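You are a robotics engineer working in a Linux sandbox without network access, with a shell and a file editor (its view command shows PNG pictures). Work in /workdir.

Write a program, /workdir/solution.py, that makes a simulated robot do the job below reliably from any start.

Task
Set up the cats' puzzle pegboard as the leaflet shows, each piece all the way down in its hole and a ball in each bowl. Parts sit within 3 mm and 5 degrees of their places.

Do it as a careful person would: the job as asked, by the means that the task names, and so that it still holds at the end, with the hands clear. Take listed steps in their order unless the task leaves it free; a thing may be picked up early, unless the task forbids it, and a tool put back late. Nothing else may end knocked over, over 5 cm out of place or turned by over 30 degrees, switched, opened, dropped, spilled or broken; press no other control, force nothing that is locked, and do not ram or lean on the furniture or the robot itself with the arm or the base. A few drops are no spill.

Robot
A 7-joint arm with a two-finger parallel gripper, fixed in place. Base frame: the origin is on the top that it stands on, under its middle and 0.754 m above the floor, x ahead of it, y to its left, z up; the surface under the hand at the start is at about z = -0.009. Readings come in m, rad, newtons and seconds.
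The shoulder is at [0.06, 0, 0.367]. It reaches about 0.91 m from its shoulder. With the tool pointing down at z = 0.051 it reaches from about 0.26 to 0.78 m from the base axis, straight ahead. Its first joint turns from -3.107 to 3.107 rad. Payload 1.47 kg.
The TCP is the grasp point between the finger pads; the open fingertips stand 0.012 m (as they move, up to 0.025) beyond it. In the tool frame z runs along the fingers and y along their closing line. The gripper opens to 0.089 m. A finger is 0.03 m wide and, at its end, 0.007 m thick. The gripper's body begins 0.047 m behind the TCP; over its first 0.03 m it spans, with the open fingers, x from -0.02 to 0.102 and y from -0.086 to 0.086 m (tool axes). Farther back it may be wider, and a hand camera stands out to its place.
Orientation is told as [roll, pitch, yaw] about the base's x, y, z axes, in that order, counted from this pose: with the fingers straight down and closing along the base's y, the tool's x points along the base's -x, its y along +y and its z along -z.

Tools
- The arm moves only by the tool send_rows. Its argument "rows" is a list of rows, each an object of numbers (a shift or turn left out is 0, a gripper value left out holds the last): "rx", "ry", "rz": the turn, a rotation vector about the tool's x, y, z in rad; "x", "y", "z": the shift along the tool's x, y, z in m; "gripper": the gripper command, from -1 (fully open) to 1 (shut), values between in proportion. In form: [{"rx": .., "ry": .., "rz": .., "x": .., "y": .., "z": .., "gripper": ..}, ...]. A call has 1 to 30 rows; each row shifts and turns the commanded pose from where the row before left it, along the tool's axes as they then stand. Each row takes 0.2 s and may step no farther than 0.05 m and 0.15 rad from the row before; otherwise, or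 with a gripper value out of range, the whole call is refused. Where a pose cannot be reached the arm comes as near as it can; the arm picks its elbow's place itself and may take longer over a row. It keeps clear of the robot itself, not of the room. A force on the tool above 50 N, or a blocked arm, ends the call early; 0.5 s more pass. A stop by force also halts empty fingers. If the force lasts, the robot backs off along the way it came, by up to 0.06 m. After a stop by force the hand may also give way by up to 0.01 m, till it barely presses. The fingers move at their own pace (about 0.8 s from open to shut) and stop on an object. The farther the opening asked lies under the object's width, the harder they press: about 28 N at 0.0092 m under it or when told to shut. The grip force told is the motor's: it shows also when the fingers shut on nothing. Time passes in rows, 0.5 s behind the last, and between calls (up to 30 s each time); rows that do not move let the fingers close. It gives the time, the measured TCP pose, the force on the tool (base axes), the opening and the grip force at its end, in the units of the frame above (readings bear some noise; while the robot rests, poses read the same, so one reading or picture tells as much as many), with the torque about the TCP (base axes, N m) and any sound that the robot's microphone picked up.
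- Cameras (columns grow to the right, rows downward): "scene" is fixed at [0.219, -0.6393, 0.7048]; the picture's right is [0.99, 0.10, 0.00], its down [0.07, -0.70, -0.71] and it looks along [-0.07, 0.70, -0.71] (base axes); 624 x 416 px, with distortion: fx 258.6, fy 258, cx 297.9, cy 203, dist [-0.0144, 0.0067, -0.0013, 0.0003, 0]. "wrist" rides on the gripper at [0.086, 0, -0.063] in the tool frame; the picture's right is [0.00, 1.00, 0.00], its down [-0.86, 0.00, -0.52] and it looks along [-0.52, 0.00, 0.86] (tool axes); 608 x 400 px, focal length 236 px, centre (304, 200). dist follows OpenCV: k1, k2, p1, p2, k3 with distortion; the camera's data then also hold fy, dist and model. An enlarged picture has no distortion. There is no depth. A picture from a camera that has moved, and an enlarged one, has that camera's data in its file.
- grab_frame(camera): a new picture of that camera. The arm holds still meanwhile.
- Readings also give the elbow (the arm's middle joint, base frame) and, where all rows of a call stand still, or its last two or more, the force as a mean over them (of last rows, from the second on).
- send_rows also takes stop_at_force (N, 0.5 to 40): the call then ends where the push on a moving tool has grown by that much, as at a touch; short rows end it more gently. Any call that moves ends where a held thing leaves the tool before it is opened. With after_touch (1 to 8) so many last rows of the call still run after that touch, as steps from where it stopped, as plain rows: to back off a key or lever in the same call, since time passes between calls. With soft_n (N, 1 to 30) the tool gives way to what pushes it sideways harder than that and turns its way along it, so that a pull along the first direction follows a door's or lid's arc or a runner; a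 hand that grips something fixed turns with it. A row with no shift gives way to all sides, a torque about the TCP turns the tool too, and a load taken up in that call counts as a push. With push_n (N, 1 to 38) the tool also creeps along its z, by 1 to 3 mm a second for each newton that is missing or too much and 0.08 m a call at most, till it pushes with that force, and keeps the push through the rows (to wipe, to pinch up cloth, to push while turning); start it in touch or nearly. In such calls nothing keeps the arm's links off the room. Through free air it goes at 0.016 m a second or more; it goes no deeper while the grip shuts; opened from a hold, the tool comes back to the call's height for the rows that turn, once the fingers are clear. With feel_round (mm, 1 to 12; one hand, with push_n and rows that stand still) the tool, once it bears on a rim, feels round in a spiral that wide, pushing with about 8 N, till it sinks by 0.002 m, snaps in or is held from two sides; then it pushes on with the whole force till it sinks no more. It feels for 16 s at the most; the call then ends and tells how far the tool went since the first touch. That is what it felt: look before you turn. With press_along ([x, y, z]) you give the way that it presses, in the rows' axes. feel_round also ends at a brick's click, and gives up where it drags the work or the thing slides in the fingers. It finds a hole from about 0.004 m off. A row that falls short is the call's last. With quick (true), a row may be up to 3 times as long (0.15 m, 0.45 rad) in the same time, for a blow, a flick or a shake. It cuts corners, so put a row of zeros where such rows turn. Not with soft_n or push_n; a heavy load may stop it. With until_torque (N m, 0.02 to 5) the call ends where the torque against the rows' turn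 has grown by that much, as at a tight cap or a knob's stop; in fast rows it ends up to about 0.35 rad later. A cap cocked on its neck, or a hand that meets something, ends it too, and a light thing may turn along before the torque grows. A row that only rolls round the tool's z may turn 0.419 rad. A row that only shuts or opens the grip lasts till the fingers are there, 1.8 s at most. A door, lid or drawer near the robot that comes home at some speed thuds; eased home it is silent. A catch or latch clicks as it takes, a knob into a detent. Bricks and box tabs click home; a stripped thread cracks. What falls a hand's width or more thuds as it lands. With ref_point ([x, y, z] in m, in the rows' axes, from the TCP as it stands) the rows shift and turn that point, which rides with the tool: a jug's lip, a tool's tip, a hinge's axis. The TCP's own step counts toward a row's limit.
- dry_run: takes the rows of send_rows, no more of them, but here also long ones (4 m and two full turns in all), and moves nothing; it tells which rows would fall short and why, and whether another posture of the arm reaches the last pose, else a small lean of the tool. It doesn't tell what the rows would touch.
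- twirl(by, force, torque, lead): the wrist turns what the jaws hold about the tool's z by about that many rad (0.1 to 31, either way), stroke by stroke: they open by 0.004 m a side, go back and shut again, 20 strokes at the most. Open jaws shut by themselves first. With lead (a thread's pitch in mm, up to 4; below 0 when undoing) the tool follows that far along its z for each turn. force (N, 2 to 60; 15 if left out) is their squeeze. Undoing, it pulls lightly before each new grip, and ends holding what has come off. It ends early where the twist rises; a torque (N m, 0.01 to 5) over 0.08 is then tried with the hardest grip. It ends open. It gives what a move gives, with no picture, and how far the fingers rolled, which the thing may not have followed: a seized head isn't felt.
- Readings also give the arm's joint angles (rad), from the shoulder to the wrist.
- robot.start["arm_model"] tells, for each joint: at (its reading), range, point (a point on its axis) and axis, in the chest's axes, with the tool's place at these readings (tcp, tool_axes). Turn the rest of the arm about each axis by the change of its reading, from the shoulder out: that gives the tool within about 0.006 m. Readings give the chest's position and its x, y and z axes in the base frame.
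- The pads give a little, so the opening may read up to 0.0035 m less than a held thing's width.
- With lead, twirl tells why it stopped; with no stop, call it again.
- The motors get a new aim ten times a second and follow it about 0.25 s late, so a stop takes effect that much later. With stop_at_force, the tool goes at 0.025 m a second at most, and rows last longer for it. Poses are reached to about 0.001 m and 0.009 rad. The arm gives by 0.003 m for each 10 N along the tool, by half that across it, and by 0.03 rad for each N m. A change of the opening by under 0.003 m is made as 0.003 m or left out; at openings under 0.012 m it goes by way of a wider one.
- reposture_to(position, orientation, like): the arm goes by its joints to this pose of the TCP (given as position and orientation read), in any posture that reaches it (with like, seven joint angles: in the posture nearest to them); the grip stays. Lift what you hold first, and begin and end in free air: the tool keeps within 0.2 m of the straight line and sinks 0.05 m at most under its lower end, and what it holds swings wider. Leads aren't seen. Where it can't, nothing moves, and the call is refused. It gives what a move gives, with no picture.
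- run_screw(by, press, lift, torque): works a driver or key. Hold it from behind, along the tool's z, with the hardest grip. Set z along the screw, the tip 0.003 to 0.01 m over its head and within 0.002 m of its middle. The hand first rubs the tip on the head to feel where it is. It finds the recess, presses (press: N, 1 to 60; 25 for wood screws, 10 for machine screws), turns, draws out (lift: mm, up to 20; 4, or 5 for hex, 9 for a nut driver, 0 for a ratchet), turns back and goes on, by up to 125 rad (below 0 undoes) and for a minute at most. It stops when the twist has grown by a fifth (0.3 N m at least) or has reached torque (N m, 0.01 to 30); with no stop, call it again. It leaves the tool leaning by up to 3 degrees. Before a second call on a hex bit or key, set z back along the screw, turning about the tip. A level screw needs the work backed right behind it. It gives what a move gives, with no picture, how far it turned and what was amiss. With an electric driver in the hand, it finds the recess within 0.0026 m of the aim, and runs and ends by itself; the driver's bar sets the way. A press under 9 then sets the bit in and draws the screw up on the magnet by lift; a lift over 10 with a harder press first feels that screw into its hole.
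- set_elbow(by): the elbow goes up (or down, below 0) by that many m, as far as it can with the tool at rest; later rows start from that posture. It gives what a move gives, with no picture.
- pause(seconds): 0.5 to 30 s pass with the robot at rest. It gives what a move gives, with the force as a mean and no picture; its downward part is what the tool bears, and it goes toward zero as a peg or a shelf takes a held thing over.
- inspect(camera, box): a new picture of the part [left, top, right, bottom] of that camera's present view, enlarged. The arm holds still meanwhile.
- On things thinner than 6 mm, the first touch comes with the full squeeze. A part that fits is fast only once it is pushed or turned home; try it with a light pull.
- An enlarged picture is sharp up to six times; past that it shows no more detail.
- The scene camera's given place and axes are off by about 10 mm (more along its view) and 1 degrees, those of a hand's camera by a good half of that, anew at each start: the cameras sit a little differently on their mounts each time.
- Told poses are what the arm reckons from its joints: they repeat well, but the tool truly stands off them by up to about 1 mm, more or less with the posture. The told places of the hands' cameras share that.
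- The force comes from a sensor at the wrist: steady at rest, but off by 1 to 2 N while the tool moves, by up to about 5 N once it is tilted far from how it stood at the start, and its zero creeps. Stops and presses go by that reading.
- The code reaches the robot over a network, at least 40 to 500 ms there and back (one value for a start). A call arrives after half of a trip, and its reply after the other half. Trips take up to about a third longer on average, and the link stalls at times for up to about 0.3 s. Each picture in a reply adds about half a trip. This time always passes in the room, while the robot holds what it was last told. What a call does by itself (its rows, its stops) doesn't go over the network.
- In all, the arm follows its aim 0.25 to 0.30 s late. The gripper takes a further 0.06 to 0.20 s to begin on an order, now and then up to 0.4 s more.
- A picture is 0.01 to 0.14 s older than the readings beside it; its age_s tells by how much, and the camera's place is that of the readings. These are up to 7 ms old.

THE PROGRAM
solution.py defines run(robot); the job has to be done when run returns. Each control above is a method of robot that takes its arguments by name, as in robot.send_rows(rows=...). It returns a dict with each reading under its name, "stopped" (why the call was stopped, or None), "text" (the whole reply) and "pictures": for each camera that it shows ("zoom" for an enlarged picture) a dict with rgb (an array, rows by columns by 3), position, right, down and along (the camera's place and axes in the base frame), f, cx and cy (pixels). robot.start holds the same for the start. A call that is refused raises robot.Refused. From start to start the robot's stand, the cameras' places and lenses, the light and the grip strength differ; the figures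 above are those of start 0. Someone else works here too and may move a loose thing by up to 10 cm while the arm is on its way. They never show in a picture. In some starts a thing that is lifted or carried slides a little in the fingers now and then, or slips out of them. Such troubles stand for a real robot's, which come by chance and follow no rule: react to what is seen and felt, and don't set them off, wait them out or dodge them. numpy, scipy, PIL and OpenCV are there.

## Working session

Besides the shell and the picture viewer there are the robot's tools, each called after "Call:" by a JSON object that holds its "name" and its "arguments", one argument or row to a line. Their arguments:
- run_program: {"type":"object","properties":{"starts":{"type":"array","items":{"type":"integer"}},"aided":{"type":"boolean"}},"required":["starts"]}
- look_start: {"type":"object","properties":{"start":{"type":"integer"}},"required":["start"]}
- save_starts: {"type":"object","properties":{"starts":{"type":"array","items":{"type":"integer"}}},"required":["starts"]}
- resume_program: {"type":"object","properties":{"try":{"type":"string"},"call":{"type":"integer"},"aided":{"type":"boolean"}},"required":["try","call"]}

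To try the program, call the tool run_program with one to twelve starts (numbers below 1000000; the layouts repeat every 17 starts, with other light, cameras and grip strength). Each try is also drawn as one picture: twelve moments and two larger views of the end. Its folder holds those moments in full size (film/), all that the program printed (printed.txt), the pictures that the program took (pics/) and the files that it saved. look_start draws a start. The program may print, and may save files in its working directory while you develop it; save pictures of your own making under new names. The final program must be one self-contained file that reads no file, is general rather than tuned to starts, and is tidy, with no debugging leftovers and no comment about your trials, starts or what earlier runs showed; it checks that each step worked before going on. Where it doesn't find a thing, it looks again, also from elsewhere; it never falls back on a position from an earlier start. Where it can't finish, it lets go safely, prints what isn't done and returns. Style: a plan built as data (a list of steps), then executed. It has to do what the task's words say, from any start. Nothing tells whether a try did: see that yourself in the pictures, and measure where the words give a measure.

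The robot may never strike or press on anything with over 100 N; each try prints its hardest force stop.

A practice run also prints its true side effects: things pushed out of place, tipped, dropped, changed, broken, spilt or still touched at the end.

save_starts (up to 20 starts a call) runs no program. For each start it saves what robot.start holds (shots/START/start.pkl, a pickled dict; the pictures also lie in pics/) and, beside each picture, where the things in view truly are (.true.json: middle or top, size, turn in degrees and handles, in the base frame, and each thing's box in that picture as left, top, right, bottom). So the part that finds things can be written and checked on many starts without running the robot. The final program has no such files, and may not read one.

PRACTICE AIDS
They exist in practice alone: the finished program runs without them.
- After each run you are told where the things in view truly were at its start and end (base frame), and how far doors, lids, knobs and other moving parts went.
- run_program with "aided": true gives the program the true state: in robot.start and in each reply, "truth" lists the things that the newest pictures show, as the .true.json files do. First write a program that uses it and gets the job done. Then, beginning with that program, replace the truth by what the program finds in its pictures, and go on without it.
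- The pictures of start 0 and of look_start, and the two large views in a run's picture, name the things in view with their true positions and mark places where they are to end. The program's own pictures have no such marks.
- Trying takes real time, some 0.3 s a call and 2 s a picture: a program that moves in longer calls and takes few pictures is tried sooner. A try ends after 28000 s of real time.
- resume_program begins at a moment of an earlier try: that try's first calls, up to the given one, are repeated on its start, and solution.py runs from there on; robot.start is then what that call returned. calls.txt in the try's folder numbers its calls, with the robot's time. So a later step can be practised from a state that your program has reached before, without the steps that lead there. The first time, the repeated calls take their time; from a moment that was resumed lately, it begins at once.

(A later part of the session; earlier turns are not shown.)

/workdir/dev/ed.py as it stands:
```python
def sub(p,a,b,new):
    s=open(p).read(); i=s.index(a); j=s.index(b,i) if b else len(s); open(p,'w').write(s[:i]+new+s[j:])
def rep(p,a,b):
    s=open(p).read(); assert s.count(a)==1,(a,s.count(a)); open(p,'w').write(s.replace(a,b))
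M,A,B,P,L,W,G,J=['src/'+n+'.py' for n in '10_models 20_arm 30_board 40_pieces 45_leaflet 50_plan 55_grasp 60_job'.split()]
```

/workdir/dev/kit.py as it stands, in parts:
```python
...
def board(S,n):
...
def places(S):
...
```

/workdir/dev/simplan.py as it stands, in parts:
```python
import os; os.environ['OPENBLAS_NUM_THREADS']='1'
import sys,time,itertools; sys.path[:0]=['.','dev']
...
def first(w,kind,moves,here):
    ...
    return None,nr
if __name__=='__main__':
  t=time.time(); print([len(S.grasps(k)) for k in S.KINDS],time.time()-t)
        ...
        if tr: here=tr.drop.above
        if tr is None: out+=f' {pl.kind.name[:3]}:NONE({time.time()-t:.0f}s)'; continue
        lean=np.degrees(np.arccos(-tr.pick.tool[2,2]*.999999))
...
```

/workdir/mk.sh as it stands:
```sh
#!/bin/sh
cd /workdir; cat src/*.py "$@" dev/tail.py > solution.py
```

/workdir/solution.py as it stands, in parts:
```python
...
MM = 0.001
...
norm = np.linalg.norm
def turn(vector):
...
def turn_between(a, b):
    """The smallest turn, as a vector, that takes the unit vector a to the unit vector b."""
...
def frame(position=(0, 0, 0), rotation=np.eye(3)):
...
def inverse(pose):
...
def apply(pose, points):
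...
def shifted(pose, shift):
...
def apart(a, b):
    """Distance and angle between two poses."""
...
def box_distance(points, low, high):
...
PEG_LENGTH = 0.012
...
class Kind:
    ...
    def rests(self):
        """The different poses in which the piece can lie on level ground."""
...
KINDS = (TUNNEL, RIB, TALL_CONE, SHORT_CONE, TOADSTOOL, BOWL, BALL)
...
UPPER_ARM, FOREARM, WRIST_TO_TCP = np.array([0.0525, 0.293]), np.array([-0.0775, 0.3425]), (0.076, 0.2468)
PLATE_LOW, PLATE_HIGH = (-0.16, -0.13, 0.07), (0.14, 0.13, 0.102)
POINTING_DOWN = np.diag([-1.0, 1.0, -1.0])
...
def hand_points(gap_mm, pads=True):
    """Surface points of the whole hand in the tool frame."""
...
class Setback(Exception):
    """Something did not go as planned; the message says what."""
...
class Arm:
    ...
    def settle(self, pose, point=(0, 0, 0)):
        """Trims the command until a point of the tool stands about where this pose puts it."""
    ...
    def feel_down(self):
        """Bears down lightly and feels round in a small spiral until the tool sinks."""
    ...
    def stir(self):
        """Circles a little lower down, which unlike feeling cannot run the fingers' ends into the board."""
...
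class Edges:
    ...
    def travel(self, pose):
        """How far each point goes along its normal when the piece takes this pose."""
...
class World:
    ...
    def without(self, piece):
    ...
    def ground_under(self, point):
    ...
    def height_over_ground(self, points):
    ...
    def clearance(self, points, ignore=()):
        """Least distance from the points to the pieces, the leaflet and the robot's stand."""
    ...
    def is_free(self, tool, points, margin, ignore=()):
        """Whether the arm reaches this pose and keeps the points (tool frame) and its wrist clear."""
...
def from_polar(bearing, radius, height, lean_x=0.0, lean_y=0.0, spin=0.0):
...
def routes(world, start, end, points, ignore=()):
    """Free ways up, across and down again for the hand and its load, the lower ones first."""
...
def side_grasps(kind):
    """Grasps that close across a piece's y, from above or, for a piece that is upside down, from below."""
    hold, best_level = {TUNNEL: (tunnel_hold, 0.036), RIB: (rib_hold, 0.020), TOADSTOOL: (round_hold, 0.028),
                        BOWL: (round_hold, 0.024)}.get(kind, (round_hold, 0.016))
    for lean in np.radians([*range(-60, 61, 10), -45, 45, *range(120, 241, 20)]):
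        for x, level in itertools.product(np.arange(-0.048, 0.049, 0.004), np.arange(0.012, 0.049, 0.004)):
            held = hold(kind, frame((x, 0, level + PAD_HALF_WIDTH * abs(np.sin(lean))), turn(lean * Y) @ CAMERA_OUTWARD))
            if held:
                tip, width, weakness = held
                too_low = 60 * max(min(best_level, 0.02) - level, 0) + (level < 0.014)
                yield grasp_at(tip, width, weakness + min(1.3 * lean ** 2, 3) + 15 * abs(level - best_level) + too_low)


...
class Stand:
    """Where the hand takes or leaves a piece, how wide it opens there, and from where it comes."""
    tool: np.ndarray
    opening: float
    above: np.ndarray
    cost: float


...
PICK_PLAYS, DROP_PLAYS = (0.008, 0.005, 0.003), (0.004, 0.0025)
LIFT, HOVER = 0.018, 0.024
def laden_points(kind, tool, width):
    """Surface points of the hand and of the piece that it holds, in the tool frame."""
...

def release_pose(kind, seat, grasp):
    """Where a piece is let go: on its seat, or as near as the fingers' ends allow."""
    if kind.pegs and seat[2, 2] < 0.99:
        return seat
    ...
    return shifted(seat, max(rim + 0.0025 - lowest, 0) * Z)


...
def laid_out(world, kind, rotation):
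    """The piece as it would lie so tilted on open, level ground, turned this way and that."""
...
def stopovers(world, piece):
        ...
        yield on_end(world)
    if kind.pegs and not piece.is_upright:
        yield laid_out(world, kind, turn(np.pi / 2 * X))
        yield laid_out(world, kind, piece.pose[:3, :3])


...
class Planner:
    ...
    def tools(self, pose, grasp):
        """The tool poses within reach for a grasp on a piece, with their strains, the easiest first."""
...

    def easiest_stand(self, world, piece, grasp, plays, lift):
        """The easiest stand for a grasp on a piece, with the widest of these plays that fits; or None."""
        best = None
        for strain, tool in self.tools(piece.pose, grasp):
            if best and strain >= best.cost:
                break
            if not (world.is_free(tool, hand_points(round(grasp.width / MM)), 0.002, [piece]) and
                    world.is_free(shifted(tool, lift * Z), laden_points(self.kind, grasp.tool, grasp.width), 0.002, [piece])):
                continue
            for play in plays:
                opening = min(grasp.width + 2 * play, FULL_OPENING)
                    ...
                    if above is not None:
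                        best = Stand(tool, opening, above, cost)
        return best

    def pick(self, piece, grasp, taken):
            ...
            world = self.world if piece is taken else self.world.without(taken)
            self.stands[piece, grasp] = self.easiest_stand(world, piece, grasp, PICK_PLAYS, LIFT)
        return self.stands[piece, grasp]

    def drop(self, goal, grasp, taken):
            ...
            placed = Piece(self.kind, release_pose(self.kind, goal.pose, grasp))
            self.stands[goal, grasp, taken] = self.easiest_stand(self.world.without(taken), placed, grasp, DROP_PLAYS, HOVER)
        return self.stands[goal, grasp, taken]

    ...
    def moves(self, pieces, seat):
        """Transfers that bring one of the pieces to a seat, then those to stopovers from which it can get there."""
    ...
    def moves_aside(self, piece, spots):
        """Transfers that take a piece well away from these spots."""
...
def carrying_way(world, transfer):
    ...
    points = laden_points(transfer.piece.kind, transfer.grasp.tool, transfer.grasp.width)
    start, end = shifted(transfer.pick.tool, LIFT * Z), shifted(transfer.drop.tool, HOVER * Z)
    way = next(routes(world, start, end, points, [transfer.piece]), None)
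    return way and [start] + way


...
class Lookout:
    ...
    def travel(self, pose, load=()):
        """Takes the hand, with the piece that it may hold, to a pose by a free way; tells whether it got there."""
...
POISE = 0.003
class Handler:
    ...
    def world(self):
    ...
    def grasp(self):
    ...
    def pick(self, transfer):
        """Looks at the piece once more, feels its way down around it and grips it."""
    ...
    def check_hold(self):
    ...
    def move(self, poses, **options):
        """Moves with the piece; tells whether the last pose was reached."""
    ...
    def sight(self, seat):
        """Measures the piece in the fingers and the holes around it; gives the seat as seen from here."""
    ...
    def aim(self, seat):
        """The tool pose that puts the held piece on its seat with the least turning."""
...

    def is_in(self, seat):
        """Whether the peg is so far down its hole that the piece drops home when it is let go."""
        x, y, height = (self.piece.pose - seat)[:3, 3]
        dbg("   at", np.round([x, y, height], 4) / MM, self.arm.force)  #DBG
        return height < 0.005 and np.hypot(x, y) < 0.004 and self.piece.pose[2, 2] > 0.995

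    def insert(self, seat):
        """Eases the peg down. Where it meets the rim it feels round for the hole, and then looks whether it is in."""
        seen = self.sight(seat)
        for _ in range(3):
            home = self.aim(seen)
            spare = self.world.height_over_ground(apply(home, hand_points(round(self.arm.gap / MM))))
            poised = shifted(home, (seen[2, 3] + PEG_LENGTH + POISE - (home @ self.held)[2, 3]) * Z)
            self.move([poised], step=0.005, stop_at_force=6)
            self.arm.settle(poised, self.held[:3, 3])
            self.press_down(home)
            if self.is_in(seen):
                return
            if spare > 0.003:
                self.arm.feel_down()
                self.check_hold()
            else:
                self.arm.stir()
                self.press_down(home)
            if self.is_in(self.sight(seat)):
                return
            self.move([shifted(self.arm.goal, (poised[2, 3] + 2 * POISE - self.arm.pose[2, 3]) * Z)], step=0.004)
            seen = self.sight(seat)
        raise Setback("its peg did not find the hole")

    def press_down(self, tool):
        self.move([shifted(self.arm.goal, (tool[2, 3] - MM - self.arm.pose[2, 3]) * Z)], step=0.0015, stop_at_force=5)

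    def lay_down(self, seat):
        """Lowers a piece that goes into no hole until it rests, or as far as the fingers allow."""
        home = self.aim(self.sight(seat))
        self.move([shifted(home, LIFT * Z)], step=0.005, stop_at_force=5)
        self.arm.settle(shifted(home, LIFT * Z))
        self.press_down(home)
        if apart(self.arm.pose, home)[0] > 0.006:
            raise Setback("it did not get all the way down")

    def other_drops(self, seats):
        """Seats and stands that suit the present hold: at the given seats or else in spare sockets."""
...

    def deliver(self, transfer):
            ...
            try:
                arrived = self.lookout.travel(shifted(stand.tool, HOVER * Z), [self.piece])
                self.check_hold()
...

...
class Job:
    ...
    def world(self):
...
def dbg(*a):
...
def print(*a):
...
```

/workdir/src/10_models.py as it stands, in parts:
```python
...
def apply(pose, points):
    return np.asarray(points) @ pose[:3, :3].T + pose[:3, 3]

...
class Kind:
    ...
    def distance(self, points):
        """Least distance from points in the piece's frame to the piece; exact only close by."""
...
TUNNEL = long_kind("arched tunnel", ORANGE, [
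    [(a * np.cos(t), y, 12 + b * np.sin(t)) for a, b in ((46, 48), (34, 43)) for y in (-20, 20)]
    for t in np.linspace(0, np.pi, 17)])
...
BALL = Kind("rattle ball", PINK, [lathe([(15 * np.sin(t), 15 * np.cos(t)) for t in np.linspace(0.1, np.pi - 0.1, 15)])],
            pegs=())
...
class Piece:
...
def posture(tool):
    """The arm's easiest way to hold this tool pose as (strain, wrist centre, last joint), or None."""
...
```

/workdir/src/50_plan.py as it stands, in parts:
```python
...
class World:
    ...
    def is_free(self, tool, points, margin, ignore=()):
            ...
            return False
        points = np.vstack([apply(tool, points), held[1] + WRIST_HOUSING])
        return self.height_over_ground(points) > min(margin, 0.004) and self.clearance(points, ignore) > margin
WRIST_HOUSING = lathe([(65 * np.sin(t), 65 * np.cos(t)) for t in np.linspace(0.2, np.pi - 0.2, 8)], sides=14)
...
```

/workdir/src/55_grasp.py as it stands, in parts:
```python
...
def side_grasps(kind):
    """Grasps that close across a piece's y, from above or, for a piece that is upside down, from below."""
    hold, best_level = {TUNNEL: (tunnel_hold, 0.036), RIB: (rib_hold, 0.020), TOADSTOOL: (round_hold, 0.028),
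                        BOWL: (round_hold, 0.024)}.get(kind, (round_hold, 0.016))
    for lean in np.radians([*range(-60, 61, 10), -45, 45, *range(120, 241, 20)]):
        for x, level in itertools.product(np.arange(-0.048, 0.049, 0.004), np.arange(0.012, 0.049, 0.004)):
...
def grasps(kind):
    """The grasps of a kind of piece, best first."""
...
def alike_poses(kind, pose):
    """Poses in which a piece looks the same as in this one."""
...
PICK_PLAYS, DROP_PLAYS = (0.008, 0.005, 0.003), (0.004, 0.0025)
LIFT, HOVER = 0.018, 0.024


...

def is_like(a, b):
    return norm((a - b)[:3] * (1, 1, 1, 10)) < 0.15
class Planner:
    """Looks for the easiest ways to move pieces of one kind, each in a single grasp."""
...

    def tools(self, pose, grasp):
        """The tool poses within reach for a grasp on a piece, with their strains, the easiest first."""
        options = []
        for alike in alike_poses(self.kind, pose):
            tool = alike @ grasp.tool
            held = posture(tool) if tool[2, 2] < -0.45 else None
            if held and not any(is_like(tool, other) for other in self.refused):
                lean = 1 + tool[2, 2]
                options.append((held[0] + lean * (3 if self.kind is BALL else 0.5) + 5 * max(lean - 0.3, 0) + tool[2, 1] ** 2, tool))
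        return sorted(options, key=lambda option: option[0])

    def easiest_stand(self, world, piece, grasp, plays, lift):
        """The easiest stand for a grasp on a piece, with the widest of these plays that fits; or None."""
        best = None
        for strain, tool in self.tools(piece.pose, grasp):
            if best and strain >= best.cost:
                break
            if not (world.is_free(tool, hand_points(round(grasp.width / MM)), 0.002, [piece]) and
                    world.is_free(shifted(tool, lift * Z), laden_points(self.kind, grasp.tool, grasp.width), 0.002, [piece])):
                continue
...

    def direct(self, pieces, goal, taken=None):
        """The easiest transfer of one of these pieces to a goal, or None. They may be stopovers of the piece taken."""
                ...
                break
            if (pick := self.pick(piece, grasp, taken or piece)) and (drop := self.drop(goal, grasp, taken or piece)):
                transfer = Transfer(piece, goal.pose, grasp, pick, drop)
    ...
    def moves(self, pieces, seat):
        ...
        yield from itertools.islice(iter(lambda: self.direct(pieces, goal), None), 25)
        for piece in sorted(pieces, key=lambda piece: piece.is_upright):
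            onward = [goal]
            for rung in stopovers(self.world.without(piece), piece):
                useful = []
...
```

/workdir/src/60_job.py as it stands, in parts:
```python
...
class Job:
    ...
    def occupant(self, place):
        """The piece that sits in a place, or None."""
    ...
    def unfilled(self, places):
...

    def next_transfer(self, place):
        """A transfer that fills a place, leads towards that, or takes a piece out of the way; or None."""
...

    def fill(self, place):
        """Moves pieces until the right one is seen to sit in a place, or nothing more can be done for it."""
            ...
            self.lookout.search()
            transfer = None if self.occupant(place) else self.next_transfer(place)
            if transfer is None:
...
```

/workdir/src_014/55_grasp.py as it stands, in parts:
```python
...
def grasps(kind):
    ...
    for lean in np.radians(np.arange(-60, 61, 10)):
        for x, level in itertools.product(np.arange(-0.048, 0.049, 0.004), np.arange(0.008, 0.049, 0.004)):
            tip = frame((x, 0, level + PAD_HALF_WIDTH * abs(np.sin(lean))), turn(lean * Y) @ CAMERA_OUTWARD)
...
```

```bash
cd /workdir && cat > tmp/e.py <<'E'
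exec(open('dev/ed.py').read())
rep(M,"PLATE_LOW, PLATE_HIGH = (-0.16, -0.13, 0.07), (0.14, 0.13, 0.102)","PLATE_LOW, PLATE_HIGH = (-0.16, -0.127, 0.07), (0.137, 0.127, 0.102)")
rep(G,"np.arange(0.012, 0.049, 0.004)):","np.arange(0.008, 0.049, 0.004)):")
rep(G,'''    """Where the hand takes or leaves a piece, how wide it opens there, and from where it comes."""
    tool: np.ndarray
    opening: float
    above: np.ndarray
''','''    """Where the hand takes or leaves a piece, how wide it opens there, and where it passes laden and empty."""
    tool: np.ndarray
    opening: float
    hover: np.ndarray
    above: np.ndarray
''')
rep(G,'''def release_pose(''','''def entry_lean(kind, seat):
    """The turn about its holes' mouths that a piece needs to get in past the robot's stand, if any."""
    mouth = seat @ frame(PEG_LENGTH * Z)
    raised = apply(seat, np.vstack([kind.points + PEG_LENGTH * Z, kind.points + HOVER * Z]))
    leans = [mouth @ frame(rotation=turn(0.07 * k * X)) @ inverse(mouth) for k in sorted(range(-5, 6), key=abs)]
    return next((lean for lean in leans if box_distance(apply(lean, raised), PLATE_LOW, PLATE_HIGH).min() > 0.0025), leans[0])


def release_pose(''')
rep(G,'''    if kind.pegs and not piece.is_upright:
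        yield laid_out(world, kind, turn(np.pi / 2 * X))
        yield laid_out(world, kind, piece.pose[:3, :3])
''','''    for rest in kind.rests[:1] if kind.is_long else sorted(kind.rests, key=lambda rest: -rest[2, 2]):
        if kind.pegs and piece.pose[2, 2] + 0.2 < rest[2, 2] < 0.5:
            yield laid_out(world, kind, rest[:3, :3])
    if kind.pegs and not piece.is_upright:
        yield [stop for stop in laid_out(world, kind, piece.pose[:3, :3]) if norm(stop.middle - piece.middle) > 0.04]
''')
rep(G,'''        best = None
        for strain, tool in self.tools(piece.pose, grasp):
            if best and strain >= best.cost:
                break
            if not (world.is_free(tool, hand_points(round(grasp.width / MM)), 0.002, [piece]) and
                    world.is_free(shifted(tool, lift * Z), laden_points(self.kind, grasp.tool, grasp.width), 0.002, [piece])):
''','''        if piece not in self.leans:
            self.leans[piece] = entry_lean(self.kind, piece.pose)
        best = None
        for strain, tool in self.tools(release_pose(self.kind, piece.pose, grasp) if lift == HOVER else piece.pose, grasp):
            if best and strain >= best.cost:
                break
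            hover = self.leans[piece] @ shifted(tool, lift * Z)
            if not (world.is_free(tool, hand_points(round(grasp.width / MM)), 0.002, [piece]) and
                    world.is_free(hover, laden_points(self.kind, grasp.tool, grasp.width), 0.002, [piece])):
''')
sub(G,"    def easiest_stand(","            for play in plays",'''    def easiest_stand(self, world, piece, grasp, plays, lift):
        """The easiest stand for a grasp on a piece that is lifted so, with the widest of these plays that fits; or None."""
        best = None
        for strain, tool in self.tools(piece.pose, grasp):
            if best and strain >= best.cost:
                break
            if not (world.is_free(tool, hand_points(round(grasp.width / MM)), 0.002, [piece]) and
                    world.is_free(lift @ tool, laden_points(self.kind, grasp.tool, grasp.width), 0.002, [piece])):
                continue
''')
rep(G,"Stand(tool, opening, above, cost)","Stand(tool, opening, lift @ tool, above, cost)")
rep(G,"PICK_PLAYS, LIFT)","PICK_PLAYS, frame(LIFT * Z))")
rep(G,'''            self.stands[goal, grasp, taken] = self.easiest_stand(self.world.without(taken), placed, grasp, DROP_PLAYS, HOVER)
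''','''            self.stands[goal, grasp, taken] = self.easiest_stand(self.world.without(taken), placed, grasp, DROP_PLAYS, over(goal))
''')
rep(G,'''def release_pose(''','''@lru_cache(maxsize=256)
def over(goal):
    return entry_lean(goal.kind, goal.pose) @ frame(HOVER * Z)


def release_pose(''')
rep(G,'''    start, end = shifted(transfer.pick.tool, LIFT * Z), shifted(transfer.drop.tool, HOVER * Z)
    way = next(routes(world, start, end, points, [transfer.piece]), None)
    return way and [start] + way''','''    way = next(routes(world, transfer.pick.hover, transfer.drop.hover, points, [transfer.piece]), None)
    return way and [transfer.pick.hover] + way''')
rep(J,"self.lookout.travel(shifted(stand.tool, HOVER * Z), [self.piece])","self.lookout.travel(stand.hover, [self.piece])")
sub(J,"    def is_in(","    def other_drops",'''    def is_in(self, seat):
        """Whether the peg is so far down its hole that the piece drops home when it is let go."""
        x, y, height = (self.piece.pose - seat)[:3, 3]
        short = release_pose(self.piece.kind, frame(), self.grasp)[2, 3]
        dbg("   at", np.round([x, y, height, short], 4) / MM, self.arm.force)  #DBG
        return height < np.clip(short + 0.002, 0.005, 0.009) and np.hypot(x, y) < 0.004 and self.piece.pose[2, 2] > 0.995

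    def press(self, tool, up=Z):
        """Goes down to just below the level of a tool pose, or until it touches."""
        depth = (self.arm.pose - tool)[:3, 3] @ up + MM
        self.move([shifted(self.arm.goal, -depth * up)], step=0.0015, stop_at_force=5)

    def bring_upright(self, seat, home):
        """Turns a leaning piece upright bit by bit, while its pegs sink as far as each lean lets them."""
        mouth = frame(seat[:3, 3] + PEG_LENGTH * Z)
        for _ in range(10):
            tilt = turn_between(self.piece.pose[:3, 2], Z)
            if norm(tilt) > 0.02:
                bit = mouth @ frame(rotation=turn(tilt * min(1, 0.045 / norm(tilt)))) @ inverse(mouth)
                self.move([bit @ self.arm.goal], step=0.001, stop_at_force=8)
                self.press(home)
                dbg("upright", round(norm(tilt), 3), self.is_in(seat))  #DBG

    def insert(self, seat):
        """Eases the peg down. Where it meets the rim it feels round for the hole, and then looks whether it is in."""
        seen = self.sight(seat)
        for _ in range(3):
            home, lean = self.aim(seen), entry_lean(self.piece.kind, seen)
            poised = lean @ shifted(home, (seen[2, 3] + PEG_LENGTH + POISE - (home @ self.held)[2, 3]) * Z)
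            self.move([poised], step=0.005, stop_at_force=6)
            self.arm.settle(poised, self.held[:3, 3])
            self.press(lean @ home, lean[:3, 2])
            self.bring_upright(seen, home)
            if self.is_in(seen):
                return
            if self.world.height_over_ground(apply(home, hand_points(round(self.arm.gap / MM)))) > 0.003:
                self.arm.feel_down()
                self.check_hold()
            else:
                self.arm.stir()
                self.press(home)
            seen = self.sight(seat)
            if self.is_in(seen):
                return
            self.move([shifted(self.arm.goal, (poised[2, 3] + POISE - self.arm.pose[2, 3]) * Z)], step=0.004, stop_at_force=12)
        raise Setback("its peg did not find the hole")

    def lay_down(self, seat):
        """Lowers a piece that goes into no hole until it rests, or as far as the fingers allow."""
        home = self.aim(self.sight(seat))
        self.move([shifted(home, LIFT * Z)], step=0.005, stop_at_force=5)
        self.arm.settle(shifted(home, LIFT * Z))
        self.press(home)
        if apart(self.arm.pose, home)[0] > 0.006:
            raise Setback("it did not get all the way down")

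''')
E
python tmp/e.py && ./mk.sh && python dev/lint.py
cat > dev/simdrop.py <<'E'
"""simdrop.py seed count kind-indices... : random falls, solved by the planner alone"""
import os; os.environ['OPENBLAS_NUM_THREADS']='1'
import sys,time,itertools; sys.path[:0]=['.','dev']
import solution as S, kit, numpy as np
from simplan import first
tilt=lambda p:round(float(np.degrees(np.arccos(np.clip(p[2,2],-1,1)))))
def case(seed,ks):
    rng=np.random.default_rng(seed); n=int(rng.integers(17)); w=kit.world(S,n); P=kit.places(S)
    i=rng.choice([i for i,p in enumerate(P) if S.KINDS.index(p.kind) in ks]); loose=list(w.pieces)
    for pl in P[:i]:
        p=[p for p in loose if p.kind is pl.kind][0]; loose.remove(p); p.pose=w.board@pl.pose
    kind=P[i].kind; piece=[p for p in loose if p.kind is kind][0]; a=piece.pose[:3,3].copy(); b=(w.board@P[i].pose)[:3,3]
    while True:
        rest=kind.rests[rng.integers({0:2,1:2,2:1,3:2,4:4,5:2,6:1}[S.KINDS.index(kind)])] if kind.pegs else S.frame(.015*S.Z)
        spot=a+rng.random()*(b-a)+rng.normal(size=3)*.035; spot[2]=w.ground_under(spot)
        pose=S.frame(spot,S.turn(rng.random()*7*S.Z))@rest; pose[:2,3]+=spot[:2]-S.apply(pose,kind.middle)[:2]
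        pts=S.apply(pose,kind.points)
        if w.without(piece).clearance(pts)>0 and w.height_over_ground(pts)>-.001: break
    piece.pose=pose
    return n,w,loose,piece,[p for p in P[i:] if p.kind is kind]
if __name__=='__main__':
  for seed in range(int(sys.argv[1]),int(sys.argv[1])+int(sys.argv[2])):
    n,w,loose,piece,todo=case(seed,list(map(int,sys.argv[3:]))); kind=piece.kind; here=S.from_polar(0,.35,.25); T=time.time()
    out=f'{seed} L{n} {kind.name} t{tilt(piece.pose)} at {(S.apply(S.inverse(w.board),piece.middle)[:2]*1e3).round()}:'
    for _ in range(9):
        if not todo: break
        seat=w.board@todo[0].pose; t=time.time(); mine=[p for p in loose if p.kind is kind]
        tr,nr=first(w,kind,lambda p:p.moves(mine,seat),here)
        spots=np.array([seat[:3,3]]+[p.middle for p in mine]); gaps={p:S.norm(spots-p.middle,axis=1).min()-p.kind.size for p in loose if p not in mine}
        for o in sorted(gaps,key=gaps.get)[:3]:
            if tr is None and gaps[o]<.07: tr,nr=first(w,o.kind,lambda p:p.moves_aside(o,spots),here)
        if tr is None: out+=f' NONE({time.time()-t:.0f}s)'; break
        what='seat' if tr.seat is seat else 'aside-'+tr.piece.kind.name[:3] if tr.piece.kind is not kind else f'stop{tilt(tr.seat)}'
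        out+=f' {what}({tr.cost:.1f},{180-tilt(tr.pick.tool)}/{180-tilt(tr.drop.tool)},{time.time()-t:.0f}s)'
        tr.piece.pose=tr.seat
        if tr.seat is seat: loose.remove(tr.piece); todo.pop(0)
    print('OK  ' if not todo else 'FAIL',out,flush=True)
E
export OMP_NUM_THREADS=1 OPENBLAS_NUM_THREADS=1; (timeout 560 python dev/simplan.py 0 15 1018 66 68 > tmp/a.txt 2>&1 &  timeout 560 python dev/simdrop.py 0 30 2 3 > tmp/b.txt 2>&1; wait); cat tmp/a.txt tmp/b.txt
```

```text
undefined {} unused []
[2959, 1865, 974, 974, 1394, 1439, 5] 8.615024089813232
0 25s  arc:0.8+0.1+0.5@30(20s) sho:0.4+0.2+0.0@0(0s)
15 23s  arc:0.9+0.1+0.1@30(18s)
1018 12s  arc:0.3+0.0+0.5@10(7s)
66 8s  wav:0.5+0.1+0.0@10(0s) sho:0.4+0.2+0.0@0(1s) sho:0.6+0.1+0.0@10(1s) paw:0.4+0.2+0.1@30(1s) rat:0.0+0.1+0.5@17(0s) rat:0.0+0.4+0.5@17(1s)
68 21s  arc:0.7+0.1+0.3@30(17s)
OK   0 L14 short cone t106 at [123. -13.]: seat(0.4,0/0,1s) seat(0.4,0/0,0s) stop90(3.7,14/30,8s) seat(4.2,45/45,2s)
FAIL 1 L8 short cone t90 at [82. -8.]: seat(0.5,0/0,1s) seat(0.8,0/0,2s) NONE(30s)
OK   2 L14 tall cone t95 at [231.   2.]: seat(0.4,0/0,1s) seat(5.2,50/45,2s)
OK   3 L13 tall cone t95 at [159.   0.]: seat(0.4,0/0,1s) seat(0.4,0/0,0s) seat(5.6,35/60,3s)
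OK   4 L12 short cone t90 at [199.  27.]: stop90(3.9,30/30,7s) seat(4.3,50/40,2s)
OK   5 L11 short cone t90 at [ 255. -157.]: seat(0.7,10/10,1s) stop90(3.5,30/30,7s) seat(3.8,45/45,2s)
FAIL 6 L7 short cone t90 at [113. -62.]: seat(0.4,0/0,1s) seat(0.4,0/0,0s) NONE(40s)
OK   7 L16 short cone t90 at [59. 42.]: seat(0.5,0/0,1s) seat(0.5,0/0,0s) stop90(6.3,30/30,6s) seat(3.8,45/45,2s)
FAIL 8 L12 tall cone t95 at [120.  -7.]: seat(0.4,0/0,0s) NONE(45s)
OK   9 L7 short cone t106 at [189. -14.]: stop90(6.0,37/50,9s) seat(4.2,45/45,2s)
OK   10 L13 short cone t106 at [162. -14.]: stop90(3.6,14/30,8s) seat(4.2,45/45,2s)
OK   11 L2 tall cone t95 at [155.  65.]: seat(0.4,0/0,0s) seat(0.4,0/0,0s) stop95(3.4,25/25,6s) seat(4.2,50/45,2s)
OK   12 L10 tall cone t95 at [160. -32.]: seat(0.4,0/0,0s) seat(5.8,57/40,3s)
OK   13 L15 short cone t90 at [ 340. -127.]: stop90(4.7,41/30,7s) seat(3.8,45/45,1s)
OK   14 L2 short cone t106 at [151.   9.]: seat(0.4,0/0,0s) stop90(3.4,14/30,8s) seat(3.8,50/40,1s)
OK   15 L15 short cone t106 at [63. -7.]: stop90(3.6,14/30,39s) seat(0.4,0/0,0s) seat(3.8,45/45,2s)
FAIL 16 L9 short cone t106 at [49. 43.]: seat(0.8,0/0,2s) seat(0.4,0/0,0s) NONE(122s)
OK   17 L12 short cone t106 at [300. -80.]: stop90(4.6,20/30,7s) seat(4.2,45/45,2s)
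OK   18 L15 tall cone t95 at [160.   8.]: seat(4.4,50/45,2s)
OK   19 L10 tall cone t95 at [160.  36.]: seat(4.1,50/45,2s)
OK   20 L15 tall cone t95 at [152.  21.]: seat(0.4,0/0,0s) seat(4.5,50/45,2s)
FAIL 21 L5 short cone t106 at [ 65. -32.]: seat(0.6,0/0,1s) NONE(123s)
OK   22 L13 tall cone t95 at [125.  51.]: stop95(5.2,46/45,7s) seat(4.5,45/50,2s)
OK   23 L0 short cone t106 at [ 294. -158.]: seat(0.4,0/0,0s) seat(5.7,61/45,2s)
OK   24 L6 tall cone t95 at [146.  76.]: seat(0.6,0/0,1s) seat(6.0,35/60,3s)
```

```bash
cd /workdir && cat > tmp/e.py <<'E'
exec(open('dev/ed.py').read())
rep(G,"*range(120, 241, 20)]","*range(80, 281, 20)]")
rep(G,'''"""Grasps that close across a piece's y, from above or, for a piece that is upside down, from below."""''','''"""Grasps that close across a piece's y: from above and, for a piece that has fallen over, from all round."""''')
rep(G,'''        for piece in sorted(pieces, key=lambda piece: piece.is_upright):
            onward = [goal]
''','''        for piece in filter(self.can_pick, pieces):
            onward = [goal]
''')
rep(G,'''    def direct(self''','''    def can_pick(self, piece):
        return any(self.pick(piece, grasp, piece) for grasp in grasps(self.kind))

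    def direct(self''')
sub(J,"    def next_transfer(","    def fill(",'''    def transfers(self, place):
        """Transfers (or None) that fill a place, lead towards that, or take a piece out of the way. Strays go first."""
        seat, placed = self.world.board @ place.pose, [self.occupant(other) for other in self.due]
        loose = [piece for piece in self.world.pieces if piece.kind is place.kind and piece not in placed]
        strays = [piece for piece in loose if not piece.is_upright or self.world.ground_under(piece.middle) != self.world.mat]
        for pieces in filter(None, (strays, [piece for piece in loose if piece not in strays])):
            yield self.handler.choose(place.kind, lambda planner: planner.moves(pieces, seat))
            can_pick = any(map(Planner(self.world, place.kind).can_pick, pieces))
            spots = np.array([piece.middle for piece in pieces] + [seat[:3, 3]])
            for other in in_the_way(self.world, [Piece(place.kind, seat)] if can_pick else pieces):
                yield self.handler.choose(other.kind, lambda planner: planner.moves_aside(other, spots))

''')
rep(J,"else self.next_transfer(place)","else next(filter(None, self.transfers(place)), None)")
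rep(G,'''def is_like(''','''def in_the_way(world, pieces):
    """The other pieces that stand close to these, the nearest first."""
    points = np.vstack([apply(piece.pose, piece.kind.points) for piece in pieces])
    gaps = {other: other.kind.distance(apply(inverse(other.pose), points)) for other in world.pieces if other not in pieces}
    return [other for other in sorted(gaps, key=gaps.get)[:3] if gaps[other] < 0.05]


def is_like(''')
E
python tmp/e.py && ./mk.sh && python dev/lint.py
python - <<'E'
s=open('/workdir/dev/simdrop.py').read()
s=s[:s.index("if __name__")].replace("return n,w,loose,piece,[p for p in P[i:] if p.kind is kind]","return n,w,piece,P[:i]+[p for p in P[i:] if p.kind is kind]")+'''class H:
    def choose(s,kind,moves): return first(s.w,kind,moves,S.from_polar(0,.35,.25))[0]
if __name__=='__main__':
  for seed in eval(sys.argv[1]):
    n,w,piece,due=case(seed,list(map(int,sys.argv[2:]))); kind=piece.kind
    job=S.Job.__new__(S.Job); job.handler=job.lookout=H(); job.handler.w=job.handler.world=w; job.due=due
    out=f'{seed} L{n} {kind.name} t{tilt(piece.pose)} at {(S.apply(S.inverse(w.board),piece.middle)[:2]*1e3).round()}:'
    for place in job.unfilled(due)+due:
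      for _ in range(9):
        if job.occupant(place) or 'NONE' in out: break
        t=time.time(); tr=next(filter(None,job.transfers(place)),None)
        if tr is None: out+=f' NONE({time.time()-t:.0f}s)'; break
        tr.piece.pose=tr.seat
        what='seat' if job.occupant(place) else 'aside-'+tr.piece.kind.name[:3] if tr.piece is not piece else f'stop{tilt(tr.seat)}'
        if tr.cost>1.5 or what!='seat': out+=f' {what}({tr.cost:.1f},{180-tilt(tr.pick.tool)}/{180-tilt(tr.drop.tool)},{time.time()-t:.0f}s)'
    print('FAIL' if job.unfilled(due) else 'OK  ',out,flush=True)
'''
open('/workdir/dev/simdrop.py','w').write(s)
E
export OMP_NUM_THREADS=1 OPENBLAS_NUM_THREADS=1; (timeout 570 python dev/simdrop.py "[1,6,8,16,21,25,26,27,28,29,30,31,32,33,34,35,36]" 2 3 > tmp/a.txt 2>&1 &  timeout 570 python dev/simdrop.py "range(20)" 0 1 > tmp/b.txt 2>&1; wait); cat tmp/a.txt tmp/b.txt
```

```text
undefined {} unused []
OK   1 L8 short cone t90 at [82. -8.]: stop90(3.7,30/30,9s) seat(5.1,45/45,4s)
OK   6 L7 short cone t90 at [113. -62.]: aside-arc(0.1,0/0,9s) seat(4.9,45/45,3s)
OK   8 L12 tall cone t95 at [120.  -7.]: seat(4.6,50/45,3s)
OK   16 L9 short cone t106 at [49. 43.]: stop90(3.8,6/10,9s) seat(5.1,50/40,4s)
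OK   21 L5 short cone t106 at [ 65. -32.]: stop0(6.0,61/45,6s)
OK   25 L8 tall cone t95 at [91.  4.]: seat(4.8,45/50,3s)
OK   26 L14 tall cone t95 at [168.  17.]: seat(4.4,57/45,3s)
OK   27 L0 short cone t106 at [280. -62.]: stop90(6.4,16/10,8s) seat(6.5,30/60,5s)
OK   28 L11 short cone t90 at [133.   8.]: seat(4.8,40/50,3s)
OK   29 L15 tall cone t95 at [147.  23.]: seat(4.5,50/45,3s)
OK   30 L1 tall cone t95 at [153.  -1.]: seat(4.1,50/45,2s)
OK   31 L9 short cone t106 at [192. -23.]: stop90(5.4,34/50,10s) seat(4.7,45/45,3s)
OK   32 L14 tall cone t95 at [106.  24.]: seat(4.7,45/50,3s)
OK   33 L14 tall cone t95 at [221.  49.]: stop95(4.6,16/16,7s) seat(4.6,55/40,3s)
OK   34 L1 tall cone t95 at [22. -5.]: stop95(4.5,16/5,7s) seat(4.7,45/50,3s)
OK   35 L1 tall cone t95 at [210.  -9.]: stop95(4.5,25/25,7s) seat(4.6,45/50,3s)
OK   36 L6 tall cone t95 at [220.  -9.]: stop95(5.8,21/15,7s) seat(4.5,50/45,3s)
OK   0 L14 wavy rib t180 at [282. 100.]: stop90(5.2,40/50,10s) seat(2.0,45/45,2s)
OK   1 L8 wavy rib t180 at [275.  49.]: stop90(6.1,40/50,6s) seat(2.0,45/45,3s)
FAIL 2 L14 arched tunnel t90 at [  90. -155.]: NONE(3s)
OK   3 L13 arched tunnel t90 at [145. -33.]: seat(4.0,45/45,0s)
OK   4 L12 wavy rib t180 at [28. 32.]: stop90(4.5,40/50,4s) seat(2.0,45/45,2s)
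OK   5 L11 wavy rib t90 at [-153.    7.]: aside-paw(0.1,0/0,2s) stop90(3.6,45/45,2s) seat(1.7,45/45,2s)
OK   6 L7 wavy rib t180 at [107.  20.]: stop90(4.3,40/50,33s) seat(2.4,45/45,4s)
OK   7 L16 wavy rib t180 at [  4. -10.]: stop90(5.4,40/50,4s) seat(2.0,45/45,3s)
```

```bash
cd /workdir && cat > tmp/t.py <<'E'
import sys,time,signal,cProfile,pstats; sys.path[:0]=['.','dev']
import solution as S, kit, numpy as np, simdrop
from simplan import first
n,w,piece,due=simdrop.case(8,[0,1]); print(n,piece.kind.name,simdrop.tilt(piece.pose),S.apply(S.inverse(w.board),piece.middle))
S.grasps(piece.kind)
def h(*a): raise KeyboardInterrupt
signal.signal(signal.SIGALRM,h); signal.alarm(100)
pr=cProfile.Profile(); pr.enable()
try: print(first(w,piece.kind,lambda p:p.moves([piece],w.board@due[-1].pose),S.from_polar(0,.35,.25)))
except KeyboardInterrupt: pass
pr.disable(); pstats.Stats(pr).sort_stats('cumtime').print_stats(18)
E
python tmp/t.py | cut -c1-140
```

```text
12 arched tunnel 174 [0.16051436 0.01954328 0.02984721]
         58882393 function calls (58868508 primitive calls) in 99.983 seconds

   Ordered by: cumulative time
   List reduced from 166 to 18 due to restriction <18>

   ncalls  tottime  percall  cumtime  percall filename:lineno(function)
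        1    0.000    0.000  100.000  100.000 /workdir/dev/simplan.py:4(first)
        1    0.000    0.000  100.000  100.000 /workdir/solution.py:1482(moves)
       14    0.042    0.003   99.981    7.142 /workdir/solution.py:1471(direct)
    13445    0.263    0.000   99.357    0.007 /workdir/solution.py:1435(easiest_stand)
    32520    0.061    0.000   96.476    0.003 /workdir/solution.py:1455(pick)
14783/898    0.009    0.000   91.290    0.102 {built-in method builtins.any}
       13    0.000    0.000   91.288    7.022 /workdir/solution.py:1491(<genexpr>)
    48722    0.373    0.000   66.217    0.001 /workdir/solution.py:1082(is_free)
    75554   11.903    0.000   64.697    0.001 /workdir/solution.py:1061(clearance)
     6746    0.058    0.000   51.438    0.008 /workdir/solution.py:1315(way_out)
     6746    0.166    0.000   51.246    0.008 /workdir/solution.py:1113(climb)
     6754    0.019    0.000   44.260    0.007 {built-in method builtins.all}
    40009    0.109    0.000   44.241    0.001 /workdir/solution.py:1122(<genexpr>)
  4523230   37.644    0.000   37.644    0.000 {method 'reduce' of 'numpy.ufunc' objects}
   314183    6.338    0.000   26.312    0.000 /workdir/solution.py:83(box_distance)
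    64218    6.927    0.000   21.992    0.000 /workdir/solution.py:312(posture)
   445722    0.177    0.000   17.386    0.000 {method 'max' of 'numpy.ndarray' objects}
```

```bash
cd /workdir && cat > tmp/e.py <<'E'
exec(open('dev/ed.py').read())
rep(M,"return np.asarray(points) @ pose[:3, :3].T + pose[:3, 3]","return (pose[:3, :3] @ np.transpose(points)).T + pose[:3, 3]")
rep(W,'''        points = np.vstack([apply(tool, points), held[1] + WRIST_HOUSING])''','''        points = apply(tool, np.vstack([points, apply(inverse(tool), held[1]) + WRIST_HOUSING]))''')
sub(G,"    def tools(self","    def easiest_stand",'''    def tools(self, pose, grasp):
        """The tool poses within reach for a grasp on a piece, with their strains, the easiest first."""
        options = []
        for alike in alike_poses(self.kind, pose):
            tool = alike @ grasp.tool
            held = posture(tool) if tool[2, 2] < -np.cos(MOST_LEAN) else None
            if held and not any(is_like(tool, other) for other in self.refused):
                lean = 1 + tool[2, 2]
                slanting = lean * (3 if self.kind is BALL else 0.5) + 5 * max(lean - 0.3, 0) + tool[2, 1] ** 2
                options.append((held[0] + slanting, tool))
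        return sorted(options, key=lambda option: option[0])

    def points_down(self, piece, grasp):
        """A quick test whether the hand can come from above for this grasp."""
        up, approach = piece.pose[2, :3], grasp.tool[:3, 2]
        across = abs(up[:2] @ approach[:2]) if self.kind.is_long else np.hypot(*up[:2]) * np.hypot(*approach[:2])
        return across - up[2] * approach[2] > np.cos(MOST_LEAN) or self.kind is BALL

''')
rep(G,'''            if (pick := self.pick(piece, grasp, taken or piece)) and (drop := self.drop(goal, grasp, taken or piece)):''',
'''            pick = self.points_down(piece, grasp) and self.points_down(goal, grasp) and self.pick(piece, grasp, taken or piece)
            if pick and (drop := self.drop(goal, grasp, taken or piece)):''')
rep(G,"LIFT, HOVER = 0.018, 0.024","LIFT, HOVER = 0.018, 0.024\nMOST_LEAN = 1.1")
rep(G,'''    for rest in kind.rests[:1]''','''    if kind is TUNNEL and piece.pose[2, 2] < -0.3:
        yield laid_out(world, kind, turn(0.96 * Y))  # from this tilt it tips onto its pegs
    for rest in kind.rests[:1]''')
E
python tmp/e.py && ./mk.sh && python dev/lint.py; python tmp/t.py | cut -c1-140 | head -32
export OMP_NUM_THREADS=1 OPENBLAS_NUM_THREADS=1; (timeout 450 python dev/simdrop.py "range(30)" 4 5 6 > tmp/a.txt 2>&1 &  timeout 450 python dev/simdrop.py "range(8,30)" 0 1 > tmp/b.txt 2>&1; wait); cat tmp/a.txt tmp/b.txt
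```

```text
undefined {} unused []
12 arched tunnel 174 [0.16051436 0.01954328 0.02984721]
         102673824 function calls (102652802 primitive calls) in 99.975 seconds

   Ordered by: cumulative time
   List reduced from 168 to 18 due to restriction <18>

   ncalls  tottime  percall  cumtime  percall filename:lineno(function)
 21033/12    0.013    0.000  199.509   16.626 {built-in method builtins.any}
        1    0.000    0.000  100.000  100.000 /workdir/solution.py:1493(moves)
       22    0.079    0.004   99.854    4.539 /workdir/solution.py:1481(direct)
       21    0.000    0.000   99.719    4.749 /workdir/solution.py:1502(<genexpr>)
    13786    0.347    0.000   99.109    0.007 /workdir/solution.py:1445(easiest_stand)
    12772    0.070    0.000   97.385    0.008 /workdir/solution.py:1465(pick)
    72413    0.563    0.000   66.345    0.001 /workdir/solution.py:1082(is_free)
    10242    0.084    0.000   52.300    0.005 /workdir/solution.py:1316(way_out)
    10242    0.233    0.000   52.079    0.005 /workdir/solution.py:1113(climb)
   113379   14.458    0.000   48.973    0.000 /workdir/solution.py:1061(clearance)
    10250    0.025    0.000   45.902    0.004 {built-in method builtins.all}
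    60364    0.148    0.000   45.877    0.001 /workdir/solution.py:1122(<genexpr>)
    94822   10.246    0.000   32.638    0.000 /workdir/solution.py:312(posture)
  4015078   12.488    0.000   16.719    0.000 /workdir/solution.py:61(apply)
   458051    6.456    0.000   13.920    0.000 /workdir/solution.py:83(box_distance)
  3535498    0.975    0.000   13.460    0.000 /workdir/solution.py:242(middle)
  6508599   11.714    0.000   11.714    0.000 {method 'reduce' of 'numpy.ufunc' objects}


OK   0 L14 rattle ball t0 at [-230. -183.]:
OK   1 L8 paw bowl t64 at [-284.   12.]:
OK   2 L14 paw bowl t180 at [-200.  -91.]: stop90(5.5,40/52,12s)
OK   3 L13 toadstool peg t180 at [-84.  15.]: stop90(5.0,40/52,13s) seat(2.0,47/45,4s)
OK   4 L12 rattle ball t0 at [-246.   45.]:
OK   5 L11 rattle ball t0 at [-232. -110.]:
OK   6 L7 paw bowl t64 at [-295.   35.]:
OK   7 L16 rattle ball t0 at [-194.  -74.]:
OK   8 L12 paw bowl t64 at [-295.   48.]:
OK   9 L7 rattle ball t0 at [-295. -114.]:
OK   10 L13 rattle ball t0 at [-284.  -61.]:
OK   11 L2 toadstool peg t69 at [-114.  -35.]:
OK   12 L10 paw bowl t64 at [-266.   53.]:
OK   13 L15 rattle ball t0 at [-203.  -95.]:
OK   14 L2 rattle ball t0 at [-219.   51.]:
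OK   15 L15 rattle ball t0 at [-102.  -26.]: aside-paw(0.0,0/0,2s) stop0(0.0,0/0,332s)
OK   16 L9 paw bowl t180 at [-288.   56.]: stop90(4.8,40/50,7s)
OK   17 L12 rattle ball t0 at [-242.  -89.]:
OK   18 L15 paw bowl t180 at [-273.  -67.]: aside-rat(0.2,0/0,15s) stop90(5.0,40/50,8s)
OK   19 L10 paw bowl t180 at [-152.   65.]: stop90(4.7,40/50,8s)
OK   20 L15 paw bowl t180 at [-161.   53.]: stop90(5.0,40/52,11s)
OK   21 L5 rattle ball t0 at [-143.  -47.]:
```

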